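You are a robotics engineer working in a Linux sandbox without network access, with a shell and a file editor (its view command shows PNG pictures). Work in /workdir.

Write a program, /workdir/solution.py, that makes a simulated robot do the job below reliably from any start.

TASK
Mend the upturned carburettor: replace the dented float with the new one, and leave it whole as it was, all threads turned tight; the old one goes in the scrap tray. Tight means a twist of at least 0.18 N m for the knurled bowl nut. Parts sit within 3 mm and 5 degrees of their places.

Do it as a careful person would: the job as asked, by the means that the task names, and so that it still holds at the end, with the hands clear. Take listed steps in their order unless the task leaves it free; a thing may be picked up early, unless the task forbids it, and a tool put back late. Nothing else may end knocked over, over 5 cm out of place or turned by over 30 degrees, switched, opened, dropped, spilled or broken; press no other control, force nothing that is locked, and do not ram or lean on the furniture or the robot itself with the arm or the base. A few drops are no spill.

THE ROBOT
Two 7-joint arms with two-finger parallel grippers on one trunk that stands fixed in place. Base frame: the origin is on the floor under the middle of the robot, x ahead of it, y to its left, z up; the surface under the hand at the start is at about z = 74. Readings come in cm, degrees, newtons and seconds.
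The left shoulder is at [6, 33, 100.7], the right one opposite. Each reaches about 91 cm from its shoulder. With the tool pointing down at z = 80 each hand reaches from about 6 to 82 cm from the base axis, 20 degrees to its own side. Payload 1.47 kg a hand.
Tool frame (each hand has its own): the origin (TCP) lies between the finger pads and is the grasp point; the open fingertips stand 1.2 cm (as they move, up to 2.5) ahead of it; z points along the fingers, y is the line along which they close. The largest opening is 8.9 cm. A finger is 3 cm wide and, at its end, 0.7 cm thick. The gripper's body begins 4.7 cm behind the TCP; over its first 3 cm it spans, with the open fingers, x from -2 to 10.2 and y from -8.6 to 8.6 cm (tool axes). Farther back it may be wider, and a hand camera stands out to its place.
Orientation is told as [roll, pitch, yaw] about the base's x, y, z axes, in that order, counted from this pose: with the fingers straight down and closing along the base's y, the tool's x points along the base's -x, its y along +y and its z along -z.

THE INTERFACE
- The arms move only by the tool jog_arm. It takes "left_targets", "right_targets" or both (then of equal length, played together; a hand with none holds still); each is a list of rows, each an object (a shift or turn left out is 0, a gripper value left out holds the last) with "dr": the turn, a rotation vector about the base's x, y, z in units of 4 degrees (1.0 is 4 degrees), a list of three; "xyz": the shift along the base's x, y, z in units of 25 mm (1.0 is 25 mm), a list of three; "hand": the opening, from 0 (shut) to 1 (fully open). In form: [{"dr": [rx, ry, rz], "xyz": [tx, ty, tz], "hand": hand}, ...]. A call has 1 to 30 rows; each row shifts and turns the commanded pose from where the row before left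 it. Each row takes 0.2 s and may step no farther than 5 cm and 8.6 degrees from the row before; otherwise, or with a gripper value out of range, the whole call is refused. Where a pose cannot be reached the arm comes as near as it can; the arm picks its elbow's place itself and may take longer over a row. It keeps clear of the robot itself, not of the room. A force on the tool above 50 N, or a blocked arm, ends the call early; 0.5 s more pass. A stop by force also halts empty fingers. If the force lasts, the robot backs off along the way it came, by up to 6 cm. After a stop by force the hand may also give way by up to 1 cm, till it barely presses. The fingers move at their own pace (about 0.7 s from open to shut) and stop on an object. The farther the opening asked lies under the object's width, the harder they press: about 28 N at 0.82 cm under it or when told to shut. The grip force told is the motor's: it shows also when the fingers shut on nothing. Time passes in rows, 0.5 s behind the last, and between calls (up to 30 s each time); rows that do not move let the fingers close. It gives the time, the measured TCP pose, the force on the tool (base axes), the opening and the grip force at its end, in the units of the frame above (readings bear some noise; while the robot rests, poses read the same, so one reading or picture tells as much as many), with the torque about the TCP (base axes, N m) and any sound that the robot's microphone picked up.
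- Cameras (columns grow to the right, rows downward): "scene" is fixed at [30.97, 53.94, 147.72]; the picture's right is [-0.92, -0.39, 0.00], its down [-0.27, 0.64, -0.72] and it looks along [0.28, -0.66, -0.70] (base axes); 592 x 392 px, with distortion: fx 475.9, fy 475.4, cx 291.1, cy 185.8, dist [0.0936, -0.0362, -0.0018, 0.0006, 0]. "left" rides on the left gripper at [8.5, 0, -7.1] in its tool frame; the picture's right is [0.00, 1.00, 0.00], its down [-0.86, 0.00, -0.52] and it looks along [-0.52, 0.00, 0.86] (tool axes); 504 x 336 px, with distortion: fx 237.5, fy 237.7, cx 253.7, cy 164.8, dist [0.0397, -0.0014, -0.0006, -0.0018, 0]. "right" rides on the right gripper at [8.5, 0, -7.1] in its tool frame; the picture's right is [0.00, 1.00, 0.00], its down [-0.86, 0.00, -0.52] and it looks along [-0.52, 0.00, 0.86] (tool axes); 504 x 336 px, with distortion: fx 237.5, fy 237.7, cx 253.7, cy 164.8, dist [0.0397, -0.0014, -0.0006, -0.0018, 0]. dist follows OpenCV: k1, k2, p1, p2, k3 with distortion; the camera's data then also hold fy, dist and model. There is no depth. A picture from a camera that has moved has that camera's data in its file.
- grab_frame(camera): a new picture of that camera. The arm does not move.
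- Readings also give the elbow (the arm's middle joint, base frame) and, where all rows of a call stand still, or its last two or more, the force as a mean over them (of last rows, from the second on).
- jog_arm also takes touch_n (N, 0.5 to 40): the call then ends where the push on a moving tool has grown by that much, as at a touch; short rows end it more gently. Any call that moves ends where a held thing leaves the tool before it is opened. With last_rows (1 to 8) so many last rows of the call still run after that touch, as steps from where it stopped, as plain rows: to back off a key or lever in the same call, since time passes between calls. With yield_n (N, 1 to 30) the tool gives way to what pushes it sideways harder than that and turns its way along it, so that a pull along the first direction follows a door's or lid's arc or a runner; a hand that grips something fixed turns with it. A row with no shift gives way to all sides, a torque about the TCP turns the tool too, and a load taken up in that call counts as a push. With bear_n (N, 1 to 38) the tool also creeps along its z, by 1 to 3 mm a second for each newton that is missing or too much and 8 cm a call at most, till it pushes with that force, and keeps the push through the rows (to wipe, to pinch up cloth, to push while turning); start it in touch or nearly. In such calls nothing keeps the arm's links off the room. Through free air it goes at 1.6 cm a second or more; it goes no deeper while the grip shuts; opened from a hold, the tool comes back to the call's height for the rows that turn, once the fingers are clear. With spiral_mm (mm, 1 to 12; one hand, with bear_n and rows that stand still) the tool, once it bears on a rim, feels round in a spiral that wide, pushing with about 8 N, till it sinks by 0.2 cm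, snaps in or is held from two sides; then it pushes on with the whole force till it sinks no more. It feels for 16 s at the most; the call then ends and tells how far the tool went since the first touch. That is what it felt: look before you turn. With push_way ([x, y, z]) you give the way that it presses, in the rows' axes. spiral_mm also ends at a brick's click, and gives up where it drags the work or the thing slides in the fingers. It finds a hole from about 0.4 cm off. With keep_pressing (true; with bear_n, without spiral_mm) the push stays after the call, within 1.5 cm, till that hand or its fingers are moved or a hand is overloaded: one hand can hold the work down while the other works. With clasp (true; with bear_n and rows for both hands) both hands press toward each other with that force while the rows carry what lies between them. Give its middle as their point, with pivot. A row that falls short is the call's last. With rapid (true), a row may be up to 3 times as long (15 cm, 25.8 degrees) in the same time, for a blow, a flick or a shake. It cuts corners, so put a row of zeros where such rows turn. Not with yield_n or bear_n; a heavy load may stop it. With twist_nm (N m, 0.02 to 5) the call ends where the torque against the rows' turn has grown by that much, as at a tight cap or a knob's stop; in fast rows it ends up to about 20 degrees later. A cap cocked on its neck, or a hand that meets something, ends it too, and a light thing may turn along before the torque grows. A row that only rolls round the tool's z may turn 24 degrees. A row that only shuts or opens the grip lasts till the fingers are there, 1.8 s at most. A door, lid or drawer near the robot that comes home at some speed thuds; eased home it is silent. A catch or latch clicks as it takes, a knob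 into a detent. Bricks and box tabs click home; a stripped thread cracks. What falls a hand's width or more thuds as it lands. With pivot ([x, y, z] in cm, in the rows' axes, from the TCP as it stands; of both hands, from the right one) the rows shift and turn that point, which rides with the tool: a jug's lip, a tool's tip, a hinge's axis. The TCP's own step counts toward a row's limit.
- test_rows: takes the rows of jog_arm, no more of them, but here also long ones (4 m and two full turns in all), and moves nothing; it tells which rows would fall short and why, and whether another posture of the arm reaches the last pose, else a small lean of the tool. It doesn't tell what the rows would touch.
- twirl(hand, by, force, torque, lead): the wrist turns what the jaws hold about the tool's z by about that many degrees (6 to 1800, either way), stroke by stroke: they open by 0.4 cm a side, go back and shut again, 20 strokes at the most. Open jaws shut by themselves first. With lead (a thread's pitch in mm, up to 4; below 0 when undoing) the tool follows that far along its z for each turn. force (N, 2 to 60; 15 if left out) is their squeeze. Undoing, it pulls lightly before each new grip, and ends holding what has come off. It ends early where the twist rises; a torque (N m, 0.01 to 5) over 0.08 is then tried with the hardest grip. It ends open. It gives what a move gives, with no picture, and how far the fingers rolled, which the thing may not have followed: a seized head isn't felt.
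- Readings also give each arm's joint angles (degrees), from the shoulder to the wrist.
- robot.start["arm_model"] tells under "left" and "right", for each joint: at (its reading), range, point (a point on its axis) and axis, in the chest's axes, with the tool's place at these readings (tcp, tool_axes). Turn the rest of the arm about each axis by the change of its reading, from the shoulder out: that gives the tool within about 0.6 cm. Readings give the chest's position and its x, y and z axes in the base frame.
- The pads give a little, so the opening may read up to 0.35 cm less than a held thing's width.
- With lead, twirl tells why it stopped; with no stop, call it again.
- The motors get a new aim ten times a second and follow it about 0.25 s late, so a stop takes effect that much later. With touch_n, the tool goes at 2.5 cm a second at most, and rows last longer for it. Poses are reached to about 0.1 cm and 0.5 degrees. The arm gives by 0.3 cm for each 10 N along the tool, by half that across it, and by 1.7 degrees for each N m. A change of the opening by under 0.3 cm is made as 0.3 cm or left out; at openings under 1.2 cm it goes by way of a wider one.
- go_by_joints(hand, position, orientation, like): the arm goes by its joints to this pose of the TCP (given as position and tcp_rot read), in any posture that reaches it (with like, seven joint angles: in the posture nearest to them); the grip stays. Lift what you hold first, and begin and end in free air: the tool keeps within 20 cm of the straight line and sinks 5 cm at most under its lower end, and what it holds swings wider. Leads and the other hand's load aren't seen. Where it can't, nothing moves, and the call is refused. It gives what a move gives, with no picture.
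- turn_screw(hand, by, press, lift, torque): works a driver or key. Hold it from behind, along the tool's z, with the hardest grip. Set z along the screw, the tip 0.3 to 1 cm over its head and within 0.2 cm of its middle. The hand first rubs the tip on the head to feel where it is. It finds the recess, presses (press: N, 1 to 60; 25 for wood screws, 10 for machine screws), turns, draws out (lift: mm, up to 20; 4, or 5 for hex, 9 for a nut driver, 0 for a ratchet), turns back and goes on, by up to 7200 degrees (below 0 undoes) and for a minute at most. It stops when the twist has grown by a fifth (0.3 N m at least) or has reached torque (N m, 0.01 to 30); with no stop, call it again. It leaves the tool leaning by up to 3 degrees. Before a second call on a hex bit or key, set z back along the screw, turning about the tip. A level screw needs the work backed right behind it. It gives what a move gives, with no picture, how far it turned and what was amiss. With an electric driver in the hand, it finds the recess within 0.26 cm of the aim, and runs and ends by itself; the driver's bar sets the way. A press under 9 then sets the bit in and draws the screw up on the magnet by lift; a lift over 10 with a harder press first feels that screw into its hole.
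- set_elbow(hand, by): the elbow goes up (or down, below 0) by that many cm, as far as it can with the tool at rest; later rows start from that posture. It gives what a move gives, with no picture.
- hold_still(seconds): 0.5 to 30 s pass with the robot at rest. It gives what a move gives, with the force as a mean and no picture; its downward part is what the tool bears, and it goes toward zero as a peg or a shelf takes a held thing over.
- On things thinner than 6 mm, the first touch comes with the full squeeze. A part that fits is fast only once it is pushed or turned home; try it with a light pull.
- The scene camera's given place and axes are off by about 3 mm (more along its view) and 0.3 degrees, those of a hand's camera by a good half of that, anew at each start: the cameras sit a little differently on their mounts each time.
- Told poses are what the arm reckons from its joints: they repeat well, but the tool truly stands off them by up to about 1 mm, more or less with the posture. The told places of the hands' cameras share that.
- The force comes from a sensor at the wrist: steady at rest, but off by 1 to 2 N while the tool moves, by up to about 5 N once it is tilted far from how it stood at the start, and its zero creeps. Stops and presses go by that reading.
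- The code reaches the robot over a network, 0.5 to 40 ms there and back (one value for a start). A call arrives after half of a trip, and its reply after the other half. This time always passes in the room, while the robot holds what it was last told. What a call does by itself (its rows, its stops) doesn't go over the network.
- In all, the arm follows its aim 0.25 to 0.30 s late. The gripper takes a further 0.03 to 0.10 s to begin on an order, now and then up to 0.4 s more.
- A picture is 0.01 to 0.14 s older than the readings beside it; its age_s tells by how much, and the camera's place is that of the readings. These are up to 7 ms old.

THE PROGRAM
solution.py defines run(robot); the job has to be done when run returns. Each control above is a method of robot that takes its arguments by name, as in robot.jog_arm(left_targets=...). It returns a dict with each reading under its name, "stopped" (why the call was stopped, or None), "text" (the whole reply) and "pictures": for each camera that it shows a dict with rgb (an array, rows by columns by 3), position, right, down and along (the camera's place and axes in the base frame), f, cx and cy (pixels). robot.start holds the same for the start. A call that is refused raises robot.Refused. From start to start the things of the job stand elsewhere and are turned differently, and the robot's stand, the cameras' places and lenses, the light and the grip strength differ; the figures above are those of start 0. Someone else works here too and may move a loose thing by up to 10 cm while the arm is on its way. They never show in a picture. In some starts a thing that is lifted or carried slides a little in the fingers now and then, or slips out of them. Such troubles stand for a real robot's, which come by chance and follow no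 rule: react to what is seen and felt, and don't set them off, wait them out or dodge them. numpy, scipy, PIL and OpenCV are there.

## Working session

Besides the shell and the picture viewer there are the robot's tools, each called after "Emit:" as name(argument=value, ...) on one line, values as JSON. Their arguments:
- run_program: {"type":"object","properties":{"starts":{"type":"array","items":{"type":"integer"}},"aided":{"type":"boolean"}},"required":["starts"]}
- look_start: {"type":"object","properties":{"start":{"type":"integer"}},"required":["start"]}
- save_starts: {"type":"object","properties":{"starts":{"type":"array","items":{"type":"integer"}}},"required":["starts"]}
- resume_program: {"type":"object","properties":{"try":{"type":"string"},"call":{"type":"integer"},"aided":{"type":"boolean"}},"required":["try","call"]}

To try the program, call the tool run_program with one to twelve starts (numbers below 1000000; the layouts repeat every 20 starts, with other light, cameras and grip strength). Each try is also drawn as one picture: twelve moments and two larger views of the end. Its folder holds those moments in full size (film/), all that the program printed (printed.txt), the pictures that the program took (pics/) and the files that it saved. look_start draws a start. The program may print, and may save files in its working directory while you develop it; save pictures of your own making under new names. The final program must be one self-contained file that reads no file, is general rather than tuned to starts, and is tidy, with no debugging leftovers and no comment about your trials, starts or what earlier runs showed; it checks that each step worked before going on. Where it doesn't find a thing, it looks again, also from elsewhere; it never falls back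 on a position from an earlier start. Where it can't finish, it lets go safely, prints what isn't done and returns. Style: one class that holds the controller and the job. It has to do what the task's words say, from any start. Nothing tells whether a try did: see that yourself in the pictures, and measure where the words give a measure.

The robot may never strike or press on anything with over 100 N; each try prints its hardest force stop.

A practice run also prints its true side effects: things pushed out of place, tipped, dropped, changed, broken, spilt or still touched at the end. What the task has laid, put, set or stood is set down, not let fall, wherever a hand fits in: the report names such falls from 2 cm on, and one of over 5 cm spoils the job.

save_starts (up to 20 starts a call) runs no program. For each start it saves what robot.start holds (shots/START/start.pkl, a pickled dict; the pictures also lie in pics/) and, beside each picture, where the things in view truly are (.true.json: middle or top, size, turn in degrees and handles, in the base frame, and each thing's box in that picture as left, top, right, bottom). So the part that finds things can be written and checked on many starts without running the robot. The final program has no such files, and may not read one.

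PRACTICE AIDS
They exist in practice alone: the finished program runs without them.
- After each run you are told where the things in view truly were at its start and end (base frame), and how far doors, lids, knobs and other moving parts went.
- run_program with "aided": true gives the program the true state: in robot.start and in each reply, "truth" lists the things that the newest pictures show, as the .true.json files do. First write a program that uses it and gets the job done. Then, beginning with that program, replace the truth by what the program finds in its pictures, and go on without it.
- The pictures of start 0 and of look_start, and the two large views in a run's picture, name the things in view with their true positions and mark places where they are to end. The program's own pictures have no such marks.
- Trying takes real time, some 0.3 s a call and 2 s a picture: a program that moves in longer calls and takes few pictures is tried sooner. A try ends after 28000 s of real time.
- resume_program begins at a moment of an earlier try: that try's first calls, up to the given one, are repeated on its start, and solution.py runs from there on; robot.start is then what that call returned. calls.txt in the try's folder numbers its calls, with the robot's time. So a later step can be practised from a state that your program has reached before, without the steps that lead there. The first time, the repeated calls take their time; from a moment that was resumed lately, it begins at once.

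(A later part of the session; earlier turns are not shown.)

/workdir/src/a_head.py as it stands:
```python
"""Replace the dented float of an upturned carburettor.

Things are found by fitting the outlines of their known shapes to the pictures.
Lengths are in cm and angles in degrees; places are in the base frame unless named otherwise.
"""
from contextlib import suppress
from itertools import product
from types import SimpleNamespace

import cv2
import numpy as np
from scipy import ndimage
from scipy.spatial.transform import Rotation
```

```bash
cd /workdir; ls; cat mk.sh lg.sh; ls -d runs/* 2>/dev/null | tail -20; wc -l src/*.py
```

```text
bak
base.py
c1.py
e1.py
e2.py
ed.py
f1.py
f2.py
f3.py
f4.py
lg.sh
mk.sh
mont.py
o
off.py
p1.py
p10.py
p2.py
p3.py
p4.py
p5.py
p6.py
p7.py
p8.py
p9.py
pics
runs
shots
sm.sh
solution.py
solution_017.py
src
start0
summ.py
summ2.py
t1.py
t10.py
t11.py
t12.py
t13.py
t2.py
t3.py
t4.py
t5.py
t6.py
t7.py
t8.py
t9.py
v
#!/bin/bash
cd /workdir; cat src/a_head.py src/b_vision.py src/c_job.py > solution.py
[ "$1" = dev ] && cat src/z_dev.py >> solution.py
[ -n "$2" ] && cat src/$2.py >> solution.py
python -c "import solution" && wc -l solution.py
#!/bin/bash
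# compact log
sed -E 's/ +/ /g; s/\[ /[/g; s/ \]/]/g; s/stopped in row ([0-9]+) of [0-9]+:? ?/STOP\1 /; s/the force on the tool changed by as much.*/touch/; s/the torque grew by.*/twist/; s/, /,/g' /workdir/runs/$1/log.txt | grep -v 'settled\|PIC\|> find_part\|> look_round\|> first_f'
runs/022_start65
runs/022_start66
runs/022_start67
runs/022_start68
runs/022_start69
runs/022_start70
runs/022_start71
runs/022_start72
runs/023_start121
runs/023_start122
runs/023_start123
runs/023_start124
runs/023_start126
runs/023_start128
runs/023_start130
runs/023_start131
runs/023_start133
runs/023_start134
runs/023_start135
runs/023_start139
   14 src/a_head.py
  447 src/b_vision.py
  702 src/c_job.py
   23 src/xa.py
   22 src/xb.py
   14 src/xc.py
   51 src/z_dev.py
 1273 total
```

```bash
cd /workdir; cat src/a_head.py src/b_vision.py
```

```text
"""Replace the dented float of an upturned carburettor.

Things are found by fitting the outlines of their known shapes to the pictures.
Lengths are in cm and angles in degrees; places are in the base frame unless named otherwise.
"""
from contextlib import suppress
from itertools import product
from types import SimpleNamespace

import cv2
import numpy as np
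from scipy import ndimage
from scipy.spatial.transform import Rotation

# ---------------------------------------------------------------- the robot

UP = np.array([0.0, 0.0, 1.0])
SIDE = {"left": 1.0, "right": -1.0}
SHOULDER = {hand: np.array([6.0, 33.0 * side]) for hand, side in SIDE.items()}
REST = {hand: np.array([33.0, 40.0 * side, 106.0]) for hand, side in SIDE.items()}
REST_JOINTS = [-14.0, -40.0, 0.0, 135.0, 0.0, 84.0, 0.0]
REACH = 68.5  # from the shoulder, as seen from above, with the tool pointing down
PITCH_RANGE = (-36.0, 63.0)  # over which camera and wrist stay off the table
TOOL_DOWN = np.diag([-1.0, 1.0, -1.0])
FULL_OPENING = 8.9
CAMERA_PLACE = np.array([8.5, 0.0, -7.05])
CAMERA_AXES = np.array([[0.0, 1.0, 0.0], [-0.8572, 0.0, -0.5150], [-0.5150, 0.0, 0.8572]])
# Straight stretches of a fully open finger's outline as its own camera sees it (tool frame).
FINGER_EDGES = np.array([
    [[0.745, 4.411, 1.057], [-0.744, 4.394, 1.036]],
    [[-1.329, 4.401, 0.174], [-1.344, 4.405, -1.920]],
    [[1.359, 5.330, 0.022], [1.369, 5.324, 0.855]],
    [[1.356, 5.422, -2.401], [1.353, 5.419, -0.971]],
    [[1.384, 5.177, 1.283], [1.384, 4.859, 1.280]],
])
# An aim is the tool's [x, y, z, roll, pitch, yaw]; its yaw counts on past a half turn.
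LIFT, SPIN = np.eye(6)[[2, 5]]

# ---------------------------------------------------------------- the things

TABLE_TOP = 74.0
BOARD_TOP = TABLE_TOP + 1.8
POST_TOP = BOARD_TOP + 12.8
TRAVEL_HEIGHT = POST_TOP + 6.0
THREAD_PITCH = 0.125
STROKE = 240.0
MOST_STROKES = 18
LEAST_TWIST, WANTED_TWIST = 0.22, 0.28  # N m

DARK, GLARE, GREEN, WOOD, BLUE, RED, BRASS, BROWN, GREY = range(9)
NUT, BOWL, OLD_FLOAT, NEW_FLOAT = "nut", "bowl", "dented float", "new float"
FIXTURES = BOARD, STAND, TRAY = "board", "carburettor", "scrap tray"


def turned(radius, height, lower_fillet, upper_fillet):
    """Surface points of a cylinder with rounded edges, about its middle."""
    bend = np.radians([0, 22.5, 45, 67.5, 90])
    around = np.radians(np.arange(0, 360, 10))
    return np.array([
        [ring * np.cos(angle), ring * np.sin(angle), level]
        for fillet, end in ((lower_fillet, -1), (upper_fillet, 1))
        for ring, level in zip(radius - fillet * (1 - np.cos(bend)),
                               end * (height / 2 - fillet * (1 - np.sin(bend))))
        for angle in around])


def slab(length, width, height, corner):
    """Edge points of a box with rounded upright corners, about its middle."""
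    return np.array([
        [x * (length / 2 - corner * (1 - np.cos(bend))),
         y * (width / 2 - corner * (1 - np.sin(bend))), z * height / 2]
        for x, y, z in product((-1, 1), repeat=3) for bend in np.radians([0, 45, 90])])


def solid(bottom, top, x=(0.0, 0.0), y=(0.0, 0.0), radius=0.0):
    """An obstacle: all that lies between two heights and within `radius` of a rectangle."""
    low, high = np.transpose([x, y, (bottom, top)])
    return SimpleNamespace(low=low, high=high, radius=radius)


def round_part(colour, clouds, foot, squeeze, has_top=False):
    """A part that belongs on the post, with its underside `foot` above the board."""
    cloud = np.vstack(clouds)
    size = np.ptp(cloud, axis=0)
    return SimpleNamespace(
        colour=colour, surround=[c for c in range(GREEN, GREY + 1) if c != colour], size=size,
        seat=BOARD_TOP + foot + size[2] / 2, cloud=cloud, squeeze=squeeze, has_top=has_top,
        solids=[solid(-size[2] / 2, size[2] / 2, radius=size[0] / 2)])


def fixture(colour, size, corner, foot, solids):
    """A flat box standing at the height `foot`. Of its solids, the first can bear a part."""
    return SimpleNamespace(
        colour=colour, surround=[c for c in (GREEN, WOOD) if c != colour], size=np.array(size),
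        seat=foot + size[2] / 2, cloud=slab(*size, corner), solids=solids)


SHAPES = {
    NUT: round_part(BRASS, [turned(1.26, 1.0, 0.05, 0.05) + 0.2 * UP, turned(0.88, 1.4, 0.05, 0.05)],
                    foot=11.8, squeeze=1.0, has_top=True),
    BOWL: round_part(GREY, [turned(2.68, 3.6, 0.05, 0.6)], foot=8.2, squeeze=0.56, has_top=True),
    OLD_FLOAT: round_part(BROWN, [turned(2.1, 2.2, 0.45, 0.45)], foot=8.6, squeeze=0.65),
    NEW_FLOAT: round_part(BRASS, [turned(2.1, 2.2, 0.45, 0.45)], foot=8.6, squeeze=0.55),
    BOARD: fixture(WOOD, (48.0, 20.0, 1.8), 0.1, TABLE_TOP, [solid(-0.9, 0.9, (-24, 24), (-10, 10))]),
    STAND: fixture(BLUE, (12.5, 10.5, 1.6), 0.25, BOARD_TOP, [
        solid(-0.8, 1.1, (-6.4, 6.4), (-5.4, 5.4)),  # base
        solid(2.5, 6.1, (-4.6, 4.6), (-1.8, 1.8)),  # barrel
        solid(5.6, 6.8, y=(-4.0, 4.0), radius=0.4),  # fuel pipe, on either side
        solid(0.0, 7.4, radius=2.8),  # body
        solid(7.4, 12.0, radius=0.4)]),  # post
    TRAY: fixture(RED, (11.3, 11.3, 2.6), 0.85, BOARD_TOP, [
        solid(-1.3, -0.9, (-5.8, 5.8), (-5.8, 5.8)),
        *(solid(-1.3, 1.3, (wall, wall), (-5.5, 5.5), 0.25) for wall in (-5.5, 5.5)),
        *(solid(-1.3, 1.3, (-5.5, 5.5), (wall, wall), 0.25) for wall in (-5.5, 5.5))]),
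}

# The table is mapped in square cells, and searched from above the lookouts.
CELL = 0.5
GRID = np.moveaxis(np.mgrid[10:100:CELL, -75:75:CELL], 0, 2)
LOOKOUTS = np.array([[45.0, -8.0], [48.0, -38.0], [62.0, -12.0], [55.0, 12.0], [45.0, 38.0]])

# Freedoms of a fit, each a shift followed by a turn.
ANY_WAY = np.eye(6)
SHIFT = ANY_WAY[:3]
SLIDE = ANY_WAY[:2]
SLIDE_AND_SPIN = ANY_WAY[[0, 1, 5]]
RISE = ANY_WAY[2:3]

# ---------------------------------------------------------------- geometry


def unit(vectors):
    return vectors / np.maximum(np.linalg.norm(vectors, axis=-1, keepdims=True), 1e-9)


def apart(a, b):
    """Distance between two places as seen from above."""
    return np.linalg.norm(np.asarray(a)[..., :2] - np.asarray(b)[..., :2], axis=-1)


def at_height(places, height):
    return np.stack(np.broadcast_arrays(places[..., 0], places[..., 1], height), axis=-1)


def turn(vector):
    return Rotation.from_rotvec(vector, degrees=True).as_matrix()


def turn_vector(matrix):
    return Rotation.from_matrix(matrix).as_rotvec(degrees=True)


def lean_of(axis):
    """The turn about a level axis that takes straight up to `axis`."""
    hinge = np.cross(UP, axis) + [1e-7, 0.0, 0.0]
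    return unit(hinge) * np.degrees(np.arctan2(np.linalg.norm(hinge), axis[2]))


def pose_of(place, axes=np.eye(3)):
    return SimpleNamespace(place=np.array(place, float), axes=axes)


def from_frame(pose, points):
    return np.asarray(points) @ pose.axes.T + pose.place


def into_frame(pose, points):
    return (np.asarray(points) - pose.place) @ pose.axes


def tilt_of(pose):
    return np.linalg.norm(lean_of(pose.axes[:, 2]))


def distance_to(shape, pose, points, margin):
    """How far points lie outside a thing, less a margin to its sides."""
    local = into_frame(pose, points)
    distances = []
    for piece in shape.solids:
        x, y, z = (local - np.clip(local, piece.low, piece.high)).T
        distances.append(np.hypot(np.maximum(np.hypot(x, y) - piece.radius - margin, 0.0), z))
    return np.min(distances, axis=0)


def tool_pose(aim):
    return pose_of(aim[:3], Rotation.from_euler("xyz", aim[3:], degrees=True).as_matrix() @ TOOL_DOWN)


def aim_at(place, yaw, pitch=0.0, point=(0.0, 0.0, 0.0)):
    """The aim that brings a point of the tool frame to a place."""
    aim = np.array([*place, 0.0, pitch, yaw])
    aim[:3] -= tool_pose(aim).axes @ point
    return aim


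def backed_off(aim, distance):
    return np.r_[from_frame(tool_pose(aim), [0.0, 0.0, -distance]), aim[3:]]


def raised(aim):
    return aim + LIFT * max(TRAVEL_HEIGHT - aim[2], 0.0)


def rows_between(start, goal, count):
    poses = [tool_pose(aim) for aim in np.linspace(start, goal, count + 1)]
    return [{"xyz": ((b.place - a.place) / 2.5).tolist(), "dr": (turn_vector(b.axes @ a.axes.T) / 4).tolist()}
            for a, b in zip(poses, poses[1:])]


def overreach(hand, places):
    """How far places lie beyond a hand's range, which ends short of the other arm."""
    return np.maximum(apart(places, SHOULDER[hand]) - REACH, -SIDE[hand] * places[..., 1] - 22)


def fingertip(opening):
    """How far the fingertips stand ahead of the TCP at this opening."""
    return np.sqrt(5.7 ** 2 - (opening / 2 - 0.83) ** 2) - 3.1


def hand_spheres(opening):
    """Spheres (x, y, z in the tool frame, and radius) that stand for fingers, body and wrist."""
    tip, half = fingertip(opening), opening / 2
    return np.array([
        *product((-1.5, 0, 1.5), (-half - 1.0, -half, half, half + 1.0), (tip, tip - 1.5, tip - 3), [0.1]),
        *product((-0.8, 0.8), (-half - 1.2, half + 1.2), [tip - 5.0], [1.0]),
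        *product((-0.6, 1.4, 3.4, 5.4), range(-7, 8, 2), [-6.3], [2.0]),
        *product((7.2, 9.0), range(-3, 4, 2), [-7.0], [2.1]),
        *product([0], [0], (-12, -16, -20), [5.5]),
        *product([0], [0], (-25, -30), [9.0])])


# ---------------------------------------------------------------- pictures


def project(view, points):
    seen = (np.asarray(points) - view.origin) @ view.axes.T
    return seen[..., :2] / np.maximum(seen[..., 2:], 0.5) * view.focal + view.middle


def onto_level(view, pixels, height):
    """Where the rays through these pixels meet a level plane."""
    flat = (pixels - view.middle) / view.focal
    rays = np.column_stack([flat, np.ones(len(flat))]) @ view.axes
    return view.origin + rays * (height - view.origin[2]) / np.minimum(rays[:, 2:], -0.05)


def sample(image, pixels, order=1):
    return ndimage.map_coordinates(image, [pixels[..., 1], pixels[..., 0]], order=order)


def log_colours(rgb):
    """Redness, blueness and brightness of each pixel, on log scales."""
    logs = np.log(cv2.GaussianBlur(rgb, (0, 0), 0.8) + 4.0)
    return np.dstack([logs[..., 0] - logs[..., 1], logs[..., 2] - logs[..., 1], logs.max(2)])


def table_colour(rgb):
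    """The table's log colour: the greenest of the picture's widespread colours."""
    pixels = log_colours(rgb).reshape(-1, 3)
    pixels = pixels[(pixels[:, 2] > np.log(55)) & (pixels[:, 2] < np.log(235))]
    bins = np.arange(-0.7, 0.21, 0.02)
    counts = np.histogram2d(pixels[:, 0], pixels[:, 1], [bins, bins])[0]
    counts = ndimage.gaussian_filter(counts, 1.2)
    peaks = np.argwhere((counts == ndimage.maximum_filter(counts, 5)) & (counts > 0.2 * counts.max()))
    peak = bins[min(peaks, key=lambda cell: 2 * cell[0] + cell[1])] + 0.01
    return np.median(pixels[apart(pixels, peak) < 0.06], axis=0)


def label_colours(rgb, table):
    """Name each pixel's colour, judged against the table's so that a cast does no harm."""
    red, blue, light = np.moveaxis(log_colours(rgb) - table, 2, 0)
    return np.select([
        (rgb[..., :2].min(2) > 235) & (blue > -0.27),
        (red > 0.55) & (blue > -0.12 - 0.25 * (red - 0.55)),
        (red > 0.42 - 0.25 * blue) & (blue < -0.05),
        (blue < -0.27) & ((red > 0.1) | (rgb[..., 0] > 235)),
        light < -0.95,
        (blue > 0.2) & (red < blue - 0.2),
        (red < 0.115) & (blue < 0.2),
        (red > 0.25) & (blue < 0.6 * (red - 0.27)),
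    ], [GLARE, RED, BROWN, BRASS, DARK, BLUE, GREEN, WOOD], GREY).astype(np.uint8)


def mask_fingers(view, tool, opening):
    """Mark what the fingers and their links cover in their own camera's picture as unseen."""
    covered = np.zeros_like(view.labels)
    tip, half = fingertip(opening), opening / 2
    pad = list(product((-1.4, 1.4), (half - 0.05, half + 0.95), (tip, tip - 5.0)))
    link = list(product((-1.4, 1.8), (half + 0.3, half + 1.7), (tip - 3.9, tip - 5.0)))
    link += list(product((-1.4, 1.8), (half + 0.3, half / 2 + 4.0), (tip - 6.5,)))
    for corners, side in product((pad, link), (-1, 1)):
        pixels = project(view, from_frame(tool, np.array(corners) * [1, side, 1]))
        cv2.fillConvexPoly(covered, cv2.convexHull(pixels.round().astype(np.int32)), 1)
    view.labels[ndimage.binary_dilation(covered, iterations=2)] = DARK


def robust_step(slopes, gaps, tolerance):
    """The change that best closes the gaps, heeding those beyond the tolerance ever less."""
    step = np.zeros(slopes.shape[1])
    for width in (3 * tolerance, 2 * tolerance, tolerance, tolerance):
        weights = 1 / (1 + ((gaps - slopes @ step) / width) ** 2) ** 2
        weighted = slopes.T * weights
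        step = np.linalg.solve(weighted @ slopes + np.eye(len(step)), weighted @ gaps)
    return step


def mount_error(view):
    """How far a hand camera sits off its told place, from the outline of its open fingers.

    Returns the offset in the tool frame and the share of the outline that agrees with it.
    """
    along = np.linspace(0, 1, 10)[:, None]
    edges = [(a, b, side) for side in (1, -1) for a, b in FINGER_EDGES * [1, side, 1]]
    points = np.vstack([a + (b - a) * along for a, b, _ in edges])
    ahead = points + np.repeat([(b - a) * side * 0.01 for a, b, side in edges], len(along), axis=0)
    camera = SimpleNamespace(origin=CAMERA_PLACE, axes=CAMERA_AXES, focal=view.focal, middle=view.middle)
    for reach in (14, 8, 4, 4):
        pixels = project(camera, points)
        normals = unit(project(camera, ahead) - pixels) @ [[0, 1], [-1, 0]]
        offsets = np.arange(-reach, reach + 0.1, 0.25)
        profiles = sample(view.rgb.max(2), pixels[:, None] + normals[:, None] * offsets[:, None])
        rise = ndimage.gaussian_filter1d(profiles, 4, axis=1, order=1, mode="nearest")
        if reach > 4:
            rise /= profiles + 10
        gaps = offsets[rise.argmax(1)]
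        slopes = [((project(camera, points - 0.01 * way) - pixels) * normals).sum(1) / 0.01
                  for way in np.eye(3)]
        slopes = np.column_stack(slopes + [np.full(len(gaps), 0.3)])
        step = robust_step(slopes, gaps, reach / 5)
        camera.origin = camera.origin + step[:3]
    return camera.origin - CAMERA_PLACE, np.mean(abs(gaps - slopes @ step) < 0.6)


def outline(view, shape, pose, count=72):
    """Points (in the shape's frame) spread round its outline in a view, with outward normals."""
    pixels = project(view, from_frame(pose, shape.cloud))
    first = cv2.convexHull(pixels.astype(np.float32), returnPoints=False)[:, 0]
    second = np.roll(first, -1)
    edges = pixels[second] - pixels[first]
    lengths = np.linalg.norm(edges, axis=1) + 1e-9
    ends = np.cumsum(lengths)
    marks = (np.arange(count) + 0.5) / count * ends[-1]
    edge = np.searchsorted(ends, marks)
    back = ((ends[edge] - marks) / lengths[edge])[:, None]
    points = shape.cloud[first[edge]] * back + shape.cloud[second[edge]] * (1 - back)
    return points, unit(edges[edge]) @ [[0, -1], [1, 0]]


def edge_gaps(view, shape, pixels, normals, reach):
    """How far out along each normal the shape's colour ends, or NaN where it does not."""
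    offsets = np.arange(-reach - 4, reach + 4.1, 0.5)
    lines = pixels[:, None] + normals[:, None] * offsets[:, None]
    labels = sample(view.labels, lines, order=0)
    inside = ndimage.uniform_filter1d(np.isin(labels, (shape.colour, GLARE)) * 1.0, 5, axis=1)[:, 4:-12]
    outside = ndimage.uniform_filter1d(np.isin(labels, shape.surround) * 1.0, 5, axis=1)[:, 14:-2]
    colours = np.dstack([sample(view.rgb[..., channel], lines) for channel in range(3)])
    own = unit(unit(colours[labels == shape.colour]).sum(0))
    change = ndimage.gaussian_filter1d(colours, 2.5, axis=1, order=1)
    change = np.linalg.norm(change - change @ np.outer(own, own), axis=2)  # gleams count little
    gate = inside * outside
    merit = np.minimum(gate, 0.6) * change[:, 8:-8] / (1 + (offsets[8:-8] / reach) ** 2)
    rows, best = np.arange(len(pixels)), merit.argmax(1)
    before, peak, after = (change[rows, best + k] for k in (7, 8, 9))
    fine = np.clip(0.25 * (after - before) / np.maximum(2 * peak - before - after, 1e-3), -0.5, 0.5)
    return np.where(gate[rows, best] > 0.3, offsets[best + 8] + fine, np.nan)


def fit_outline(views, shape, start, freedoms, reach):
    """Move a pose within its freedoms till the shape's outline lies on its edges in all views.

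    `reach` is how far off (cm) the start may be. Each picture may shift a little, so that the
    cameras' errors average out. The result carries `match`, the share of the visible outline that
    lies on an edge in at least two views (if there are two), and `support`, the sum over all views.
    """
    pose = pose_of(start.place, start.axes)
    pose.match = pose.support = 0.0
    freedoms = freedoms / np.repeat([1.0, shape.size[0] / 2], 3)
    for narrowing in (1.0, 1.0, 0.6, 0.4, 0.25, 0.15, 0.0, 0.0):
        slopes, gaps, spans, visible = [], [], [], []
        for view, own in zip(views, np.eye(len(views))):
            points, normals = outline(view, shape, pose)
            points = from_frame(pose, points)
            pixels = project(view, points)
            scale = view.focal[0] / np.linalg.norm(pose.place - view.origin)
            spans.append(int(np.clip(reach * narrowing * scale, 4, 40)))
            gaps.append(edge_gaps(view, shape, pixels, normals, spans[-1]))
            visible.append(np.isfinite(gaps[-1]) | (sample(view.labels, pixels + 3 * normals, order=0) != DARK))
            motions = freedoms[:, None, :3] + np.cross(freedoms[:, None, 3:], points - pose.place)
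            slope = ((project(view, points + 0.01 * motions) - pixels) * normals).sum(2).T / 0.01
            slopes.append(np.hstack([slope, 0.5 * np.kron(own, normals)]))
        slopes, gaps = np.array(slopes), np.array(gaps)
        found = np.isfinite(gaps)
        if found.sum() < 8:
            return pose
        step = robust_step(slopes[found], gaps[found], np.mean(spans) / 3.5)
        motion = step[:len(freedoms)] @ freedoms
        pose.place = pose.place + motion[:3]
        pose.axes = turn(np.degrees(motion[3:])) @ pose.axes
    hits = np.nansum(np.exp(-((gaps - slopes @ step) / 1.2) ** 2), axis=1)
    pose.match = np.sort(hits / np.maximum(np.sum(visible, axis=1), 24))[-2:][0]
    pose.support = hits.sum() / gaps.shape[1]
    return pose


def is_convincing(fit):
    return fit is not None and fit.match > 0.4 and fit.support > 0.9


def patches(view, shape, height):
    """Poses, at this height, of the patches in a view whose colour and size suit the shape."""
    mask = ndimage.binary_opening(ndimage.binary_closing(view.labels == shape.colour, iterations=2))
    found = []
    for contour in cv2.findContours(mask.astype(np.uint8), cv2.RETR_EXTERNAL, cv2.CHAIN_APPROX_NONE)[0]:
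        if len(contour) < 16:
            continue
        rim = onto_level(view, contour[:, 0], height)[:, :2]
        middle, sides, angle = cv2.minAreaRect(rim.astype(np.float32))
        in_range = 15 < middle[0] < 100 and abs(middle[1]) < 75
        if in_range and min(sides) > 0.3 * shape.size[1] and 0.5 < max(sides) / shape.size[0] < 2.2:
            angle += 90 * (sides[1] > sides[0])
            found.append(pose_of([*middle, height], turn(angle * UP)))
    return found


def bare_table(views):
    """The cells of the table that one of these views shows bare."""
    cells = at_height(GRID, TABLE_TOP)
    return np.any([sample(ndimage.minimum_filter(view.labels == GREEN, 3), project(view, cells), order=0)
                   for view in views], axis=0)


def depth_inside(cells):
    """How deep (cm) each cell lies inside the marked region."""
    return ndimage.distance_transform_edt(cells, CELL)


def likely_places(views, shape, cells, allowed):
    """Of these cells, the few where the views show a blob of the shape's colour and size."""
    labels = np.array([sample(view.labels, project(view, cells), order=0) for view in views])
    share = np.sum(labels == shape.colour, axis=0) / np.maximum(np.sum(labels != DARK, axis=0), 1.5)
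    blur = shape.size[1] / CELL / 4
    blobs = (ndimage.gaussian_filter(share, blur) - 1.2 * ndimage.gaussian_filter(share, 2.5 * blur)) * allowed
    peaks = (blobs == ndimage.maximum_filter(blobs, 9)) & (blobs > 0.08)
    return cells[peaks][np.argsort(-blobs[peaks])[:4]]


def top_evidence(views, shape, pose):
    """1 if a part's supposed top is a plain face with a small dark hole, -1 if not, 0 if it is unseen."""
    top = UP * shape.size[2] / 2
    radii = np.r_[0.2, np.linspace(0.6, 1.08, 9)]
    spots = from_frame(pose, top + radii[:, None, None] * turned(1.0, 0, 0, 0)[:36])
    verdicts = []
    for view in views:
        if unit(into_frame(pose, view.origin) - top)[2] > 0.4:
            light = np.log(sample(view.rgb.max(2), project(view, spots)) + 4)
            face = ndimage.gaussian_filter1d(light[1:], 1, axis=1, mode="wrap")
            grooves = np.minimum(np.maximum.accumulate(face), np.maximum.accumulate(face[::-1])[::-1]) - face
            verdicts.append(1 if grooves.max(0).mean() < 0.04 and light[0].mean() < face.mean() - 0.3 else -1)
    return min(verdicts, default=0)
```

```bash
cd /workdir; sed -n 1,360p src/c_job.py
```

```text
# ---------------------------------------------------------------- the controller and the job


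class CarburettorRepair:
    """Works with one hand at a time while the other rests. A failed check raises RuntimeError."""

    def __init__(self, robot):
        self.robot = robot
        self.readings = dict(robot.start)
        self.hand = "left"
        self.aim = self.measured()
        self.held = None  # the part being carried: its name, its pose in the tool frame, and the grip
        self.things = {}  # the last known pose of everything else
        self.table_colours, self.mount_errors = {}, {}
        self.views = []
        self.bare = np.zeros(GRID.shape[:2], bool)
        self.clutter = np.zeros(GRID.shape[:2])
        self.tried_aims = []  # since a part was last picked up

    # ------------------------------------------------------------ the job

    def mend(self):
        steps = [
            ("find the things", self.survey),
            ("take the nut off", self.set_aside, NUT),
            ("take the bowl off", self.set_aside, BOWL),
            ("put the dented float in the scrap tray", self.scrap_old_float),
            ("fit the new float", self.fit, NEW_FLOAT),
            ("fit the bowl", self.fit, BOWL),
            ("screw the nut on tight", self.screw_nut_on),
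            ("see that the dented float is still in the tray", self.keep_scrapped),
        ]
        while steps and self.attempt(*steps[0]):
            steps.pop(0)
        self.attempt("take the hands away", self.rest)
        print("Not done: " + "; ".join(step[0] for step in steps) if steps else "The carburettor is mended.")

    def attempt(self, label, step, *arguments):
        """Do a step, letting go and starting it afresh whenever it fails. Tell whether it worked."""
        for _ in range(8):
            try:
                step(*arguments)
                return True
            except (RuntimeError, self.robot.Refused) as trouble:
                print(f"Trying to {label}: {trouble}")
                self.let_go()
        return False

    def survey(self):
        if not self.views:
            self.take_in([self.view_of(*shot) for shot in self.robot.start["pictures"].items()])
        self.use("right")
        self.rest()
        for name in FIXTURES:
            if name not in self.things:
                self.locate(name)
        self.things.update({name: self.seat_of(name) for name in (NUT, BOWL, OLD_FLOAT)})
        new_float = self.find_part(NEW_FLOAT)
        if new_float:
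            self.things[NEW_FLOAT] = new_float
        else:
            self.locate(NEW_FLOAT)

    def set_aside(self, name):
        self.locate(name)
        if self.floor_under(self.things[name].place) > TABLE_TOP:
            self.pick_up(name)
            self.park()

    def scrap_old_float(self):
        self.fetch(OLD_FLOAT, TRAY)
        self.set_down([self.things[TRAY].place])
        if not self.is_scrapped():
            raise RuntimeError("the dented float does not lie in the tray")

    def is_scrapped(self):
        self.locate(OLD_FLOAT)
        return np.all(abs(into_frame(self.things[TRAY], self.things[OLD_FLOAT].place)) < [3.8, 3.8, 0.7])

    def keep_scrapped(self):
        if not self.is_scrapped():
            self.scrap_old_float()

    def fit(self, name):
        """Slide a float or the bowl down the post to its seat."""
        self.fetch(name, STAND)
        home = self.lower_onto_post()
        for _ in range(3):
            if self.aim[2] < home[2] + 0.35:
                break
            self.feel_for_hole()
            self.lower_till_borne(home[2] - 0.8)
        if self.aim[2] > home[2] + 0.9:
            raise RuntimeError(f"the {name} does not go down the post")
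        self.release()
        self.check_seated(name)

    def screw_nut_on(self):
        self.fetch(NUT, STAND)
        home = self.lower_onto_post()
        first = home + LIFT * (self.aim[2] - home[2])
        if first[2] < home[2] + 0.25:
            raise RuntimeError("the nut sinks past the start of the thread")
        self.start_thread(first)
        seated = self.post_grasp(NUT, self.seat_of(NUT))
        gap = np.clip(first[2] - home[2], 0.5, 0.8)
        for _ in range(MOST_STROKES):
            gap = max(gap - THREAD_PITCH * STROKE / 360, 0.05)
            self.regrip_nut(seated + LIFT * gap + SPIN * STROKE / 2)
            if not self.turn_nut(-STROKE, spin_pace=20 if gap > 0.3 else 10, twist_nm=0.12):
                self.grip(SHAPES[NUT].size[0] + 1.1)
                self.check_seated(NUT)
                if self.tighten_nut(seated) >= LEAST_TWIST:
                    return self.check_seated(NUT)
        raise RuntimeError("the nut does not come tight")

    # ------------------------------------------------------------ the post and the nut

    def seat_of(self, name):
        return pose_of(at_height(self.things[STAND].place, SHAPES[name].seat))

    def is_on_post(self, pose):
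        centred = apart(pose.place, self.things[STAND].place) < 0.5
        return centred and pose.place[2] > POST_TOP - 4.5 and tilt_of(pose) < 10

    def post_grasp(self, name, pose):
        place = at_height(self.things[STAND].place, pose.place[2])
        return aim_at(place, self.easy_yaw(place), point=self.grasp_point(name))

    def lower_onto_post(self):
        """Lower the held part along the post till it touches. Return the aim that would seat it."""
        shape = SHAPES[self.held.name]
        home = aim_at(self.seat_of(self.held.name).place, self.aim[5], point=self.held.place)
        entry = home + LIFT * (POST_TOP + shape.size[2] / 2 - shape.seat)
        self.move(entry + LIFT * 0.7, pace=0.5, touch_n=3)
        self.lower_till_borne(home[2] - 0.8)
        return home

    def feel_for_hole(self):
        self.jog([{}] * 3, bear_n=5, spiral_mm=4)
        self.aim = self.measured()

    def check_seated(self, name):
        """Feel with the fingertips that a part's top stands as high as it does when seated."""
        opening = 1.9
        top = self.seat_of(name).place + UP * SHAPES[name].size[2] / 2
        touch = aim_at(top, self.aim[5], point=UP * fingertip(opening))
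        self.move(touch + LIFT * 1.5, pace=1.0)
        self.grip(opening)
        self.aim = self.measured()
        self.lower_till_touch(touch[2] - 0.6)
        gap = self.aim[2] - touch[2]
        self.move(touch + LIFT * 1.5, pace=1.0)
        if abs(gap) > 0.28:
            raise RuntimeError(f"the {name} stands {gap:.1f} cm off its seat")
        self.things[name] = self.seat_of(name)

    def regrip_nut(self, aim):
        self.grip(SHAPES[NUT].size[0] + 1.1)
        self.go(aim)
        self.close_on(NUT)

    def turn_nut(self, angle, **options):
        """Turn the gripped nut, following its thread. Tell whether it turned all the way."""
        return self.move(self.aim + (SPIN + LIFT * THREAD_PITCH / 360) * angle, **options)

    def nut_comes_away(self):
        """Pull lightly at the gripped nut."""
        return self.move(self.aim + LIFT * 0.9, pace=0.11, touch_n=3)

    def unscrew_nut(self, grasp):
        for stroke in range(MOST_STROKES):
            height = min(grasp[2] + stroke * THREAD_PITCH * STROKE / 360,
                         self.post_grasp(NUT, self.seat_of(NUT))[2] + 0.7)
            self.regrip_nut(aim_at(at_height(grasp, height), grasp[5] - STROKE / 2))
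            self.turn_nut(STROKE)
            if self.nut_comes_away():
                return
        raise RuntimeError("the nut does not come off")

    def start_thread(self, first):
        """Turn the nut, which rests on the post at the aim `first`, till its thread holds it."""
        for attempt in range(3):
            if attempt:
                self.go(first + LIFT * 0.7)
                self.lower_till_touch(first[2] - 0.6)
                self.feel_for_hole()
            self.move(self.aim - SPIN * STROKE, spin_pace=12, bear_n=3, twist_nm=0.12)
            self.move(self.aim + LIFT * 0.1)
            if not self.nut_comes_away():
                self.forget_held()
                return
        raise RuntimeError("the nut's thread does not take")

    def tighten_nut(self, seated):
        """Tighten the seated nut in small steps and let go. Return the greatest twist reached."""
        self.grip(SHAPES[NUT].size[0] + 1.1)
        self.go(self.aim + SPIN * (seated[5] + 40 - self.aim[5]))
        self.go(seated + SPIN * 40, pace=0.4)
        zero, greatest = self.reading("moment")[2], 0.0
        self.close_on(NUT)
        for _ in range(16):
            self.move(self.aim - SPIN * 3)
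            greatest = max(greatest, self.reading("moment")[2] - zero)
            if greatest >= WANTED_TWIST:
                break
        self.grip(SHAPES[NUT].size[0] + 1.1)
        return greatest

    # ------------------------------------------------------------ picking up and setting down

    def fetch(self, name, destination):
        """Bring a part over a fixture, held upright and centred.

        A part that lies askew, or beyond the hand that reaches the fixture, goes by way of the table.
        """
        for _ in range(5):
            self.locate(destination, self.things[name].place)
            self.locate(name, self.things[destination].place)
            self.pick_up(name)
            place = self.things[destination].place
            square = self.held.axes[2, 2] < -0.999 and abs(self.aim[4]) < 2 and abs(self.held.place[0]) < 0.25
            if square and self.best_hand(place) == self.hand:
                self.travel(raised(aim_at(place, self.handy_yaw(name, place), point=self.held.place)))
                self.confirm(destination)
                if self.measure_slide() < 0.7:
                    return
            self.park()
        raise RuntimeError(f"the {name} could not be taken squarely")

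    def pick_up(self, name):
        """Take the part that has just been located, and lift it clear."""
        grasp = self.approach(name)
        pose = self.things[name]
        if not self.move(grasp, pace=0.4, touch_n=5):
            raise RuntimeError(f"the fingers met something on the way to the {name}")
        tool = tool_pose(self.measured())
        axes = tool.axes.T @ pose.axes
        by_faces = abs(axes[1, 2]) > 0.7
        if name == NUT and self.is_on_post(pose):
            self.unscrew_nut(grasp)
        else:
            self.close_on(name, by_faces)
        self.held = SimpleNamespace(name=name, place=into_frame(tool, pose.place) * [1, 0, 1], axes=axes,
                                    by_faces=by_faces, width=self.reading("width"))
        del self.things[name]
        self.tried_aims.clear()
        self.lift_clear()

    def approach(self, name):
        """Bring the open hand close to a part and see from there how it lies. Return the grasp."""
        shape = SHAPES[name]
        opening = shape.size[0] + 1.6
        for _ in range(3):
            pose = self.things[name]
            if self.is_on_post(pose):
                grasp = self.post_grasp(name, pose)
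            else:
                grasp = self.first_feasible(self.grasps(name), name, opening)
            self.travel(backed_off(grasp, shape.size[2] + 1.5), opening)
            self.confirm(name)
            closer = self.find_part(name)
            if not closer or closer.axes[:, 2] @ pose.axes[:, 2] > 0.98:
                return grasp
            self.things[name] = closer
        raise RuntimeError(f"it is not clear how the {name} lies")

    @staticmethod
    def grasp_point(name):
        """Where a part's middle is held (tool frame): the fingertips end just short of its foot."""
        width, _, height = SHAPES[name].size
        return UP * (fingertip(width) + 0.3 - height / 2)

    def grasps(self, name):
        """Aims that take a part across a level diameter, those best for standing it upright first.

        A part on its edge may also be taken by its faces, which counts as bad as holding it upside down.
        """
        pose = self.things[name]
        easy, lean, tilt = self.easy_yaw(pose.place), lean_of(pose.axes[:, 2]), tilt_of(pose)
        across = np.degrees(np.arctan2(-lean[0], lean[1]))
        if 5 < tilt < 175:
            sides = [(across + 180 * half_turns, tilt * (-1) ** half_turns) for half_turns in range(-4, 5)]
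        else:
            sides = [(easy + spin, tilt) for spin in range(-150, 151, 15)]
        if 60 < tilt < 120:
            sides += [(yaw + 90, 180) for yaw, _ in sides]
        shifts = np.array(list(product(np.linspace(-1.1, 1.1, 7), [0], (0, 0.25))))
        options = []
        for (yaw, tilt), pitch, shift in product(sides, np.linspace(*PITCH_RANGE, 12), shifts):
            left_over = abs(pitch - tilt - np.clip(pitch - tilt, *PITCH_RANGE))
            cost = (3 * max(left_over - 15, 0) + abs(pitch) + 1.2 * abs(pitch - tilt)
                    + 40 * abs(shift).sum() + 0.02 * abs(yaw - self.handy_yaw(name, pose.place)))
            if abs(yaw - easy) < 160:
                options.append((cost, aim_at(pose.place, yaw, pitch, self.grasp_point(name) + shift)))
        return [aim for _, aim in sorted(options, key=lambda option: option[0])]

    def handy_yaw(self, name, place):
        """The yaw at which to hold a part over a place. The nut needs a full stroke ahead of it."""
        return self.easy_yaw(place) + STROKE / 2 if name == NUT else self.aim[5]

    def close_on(self, name, by_faces=False):
        width = SHAPES[name].size[2 if by_faces else 0]
        self.grip(width - SHAPES[name].squeeze)
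        if abs(self.reading("width") - width) > 0.7 * SHAPES[name].squeeze:
            raise RuntimeError(f"the fingers did not close on the {name}")

    def lift_clear(self):
        """Lift the held part gently, till it is out of any nook or over the post."""
        thickness = SHAPES[self.held.name].size[2]
        height = min(thickness + 2.0, POST_TOP + 1.0 + thickness / 2 - self.held_pose().place[2])
        if height > 0.6 and not self.move(self.aim + LIFT * height, pace=0.4, touch_n=7):
            raise RuntimeError(f"the {self.forget_held()} is caught")

    def measure_slide(self):
        """See in the latest picture how far the held part has slid down, and allow for it."""
        shape, expected = SHAPES[self.held.name], self.held_pose()
        starts = [pose_of(expected.place - UP * drop, expected.axes) for drop in np.arange(0, shape.size[2], 0.8)]
        seen = max((fit_outline(self.views[-1:], shape, start, RISE, 0.6) for start in starts),
                   key=lambda fit: fit.match)
        if seen.match < 0.2:
            return np.inf
        slide = abs(expected.place[2] - seen.place[2])
        if slide > 0.3:
            self.held.place = into_frame(tool_pose(self.measured()), seen.place)
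        return slide

    def held_pose(self):
        tool = tool_pose(self.measured())
        return pose_of(from_frame(tool, self.held.place), tool.axes @ self.held.axes)

    def forget_held(self):
        """Note that the part is no longer carried, and where it was last. Return its name."""
        name = self.held.name
        self.things[name], self.held = self.held_pose(), None
        return name

    def release(self):
        self.grip(SHAPES[self.forget_held()].size[0] + 1.1)

    def park(self):
        """Set the held part on bare table near the carburettor, where both hands reach it."""
        free = (depth_inside(self.bare) > 6) & (GRID[..., 0] > 28)
        for hand in SIDE:
            free &= overreach(hand, GRID) < -5
        for name in self.things.keys() - FIXTURES:
            free &= apart(GRID, self.things[name].place) > 10
        cost = apart(GRID, self.things[STAND].place) + 10 * (depth_inside(bare_table(self.views)) < 4)
        self.set_down(GRID[free][np.argsort(cost[free])[:600:40]])

    def set_down(self, spots):
        """Stand the held part on the first of these spots that the hand fits, and draw back."""
        held, shape = self.held, SHAPES[self.held.name]
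        tilt = np.degrees(np.arctan2(held.axes[0, 2], -held.axes[2, 2]))
        pitch = 0.0 if held.by_faces else np.clip(tilt, *PITCH_RANGE)
        points = np.vstack([from_frame(held, shape.cloud), hand_spheres(shape.size[0])[:, :3]])
        depth = -np.min((points - held.place) @ tool_pose(aim_at(UP, 0.0, pitch)).axes[2])
        aims = []
        for spot in spots:
            place = at_height(spot, self.floor_under(spot) + depth + 0.3)
```

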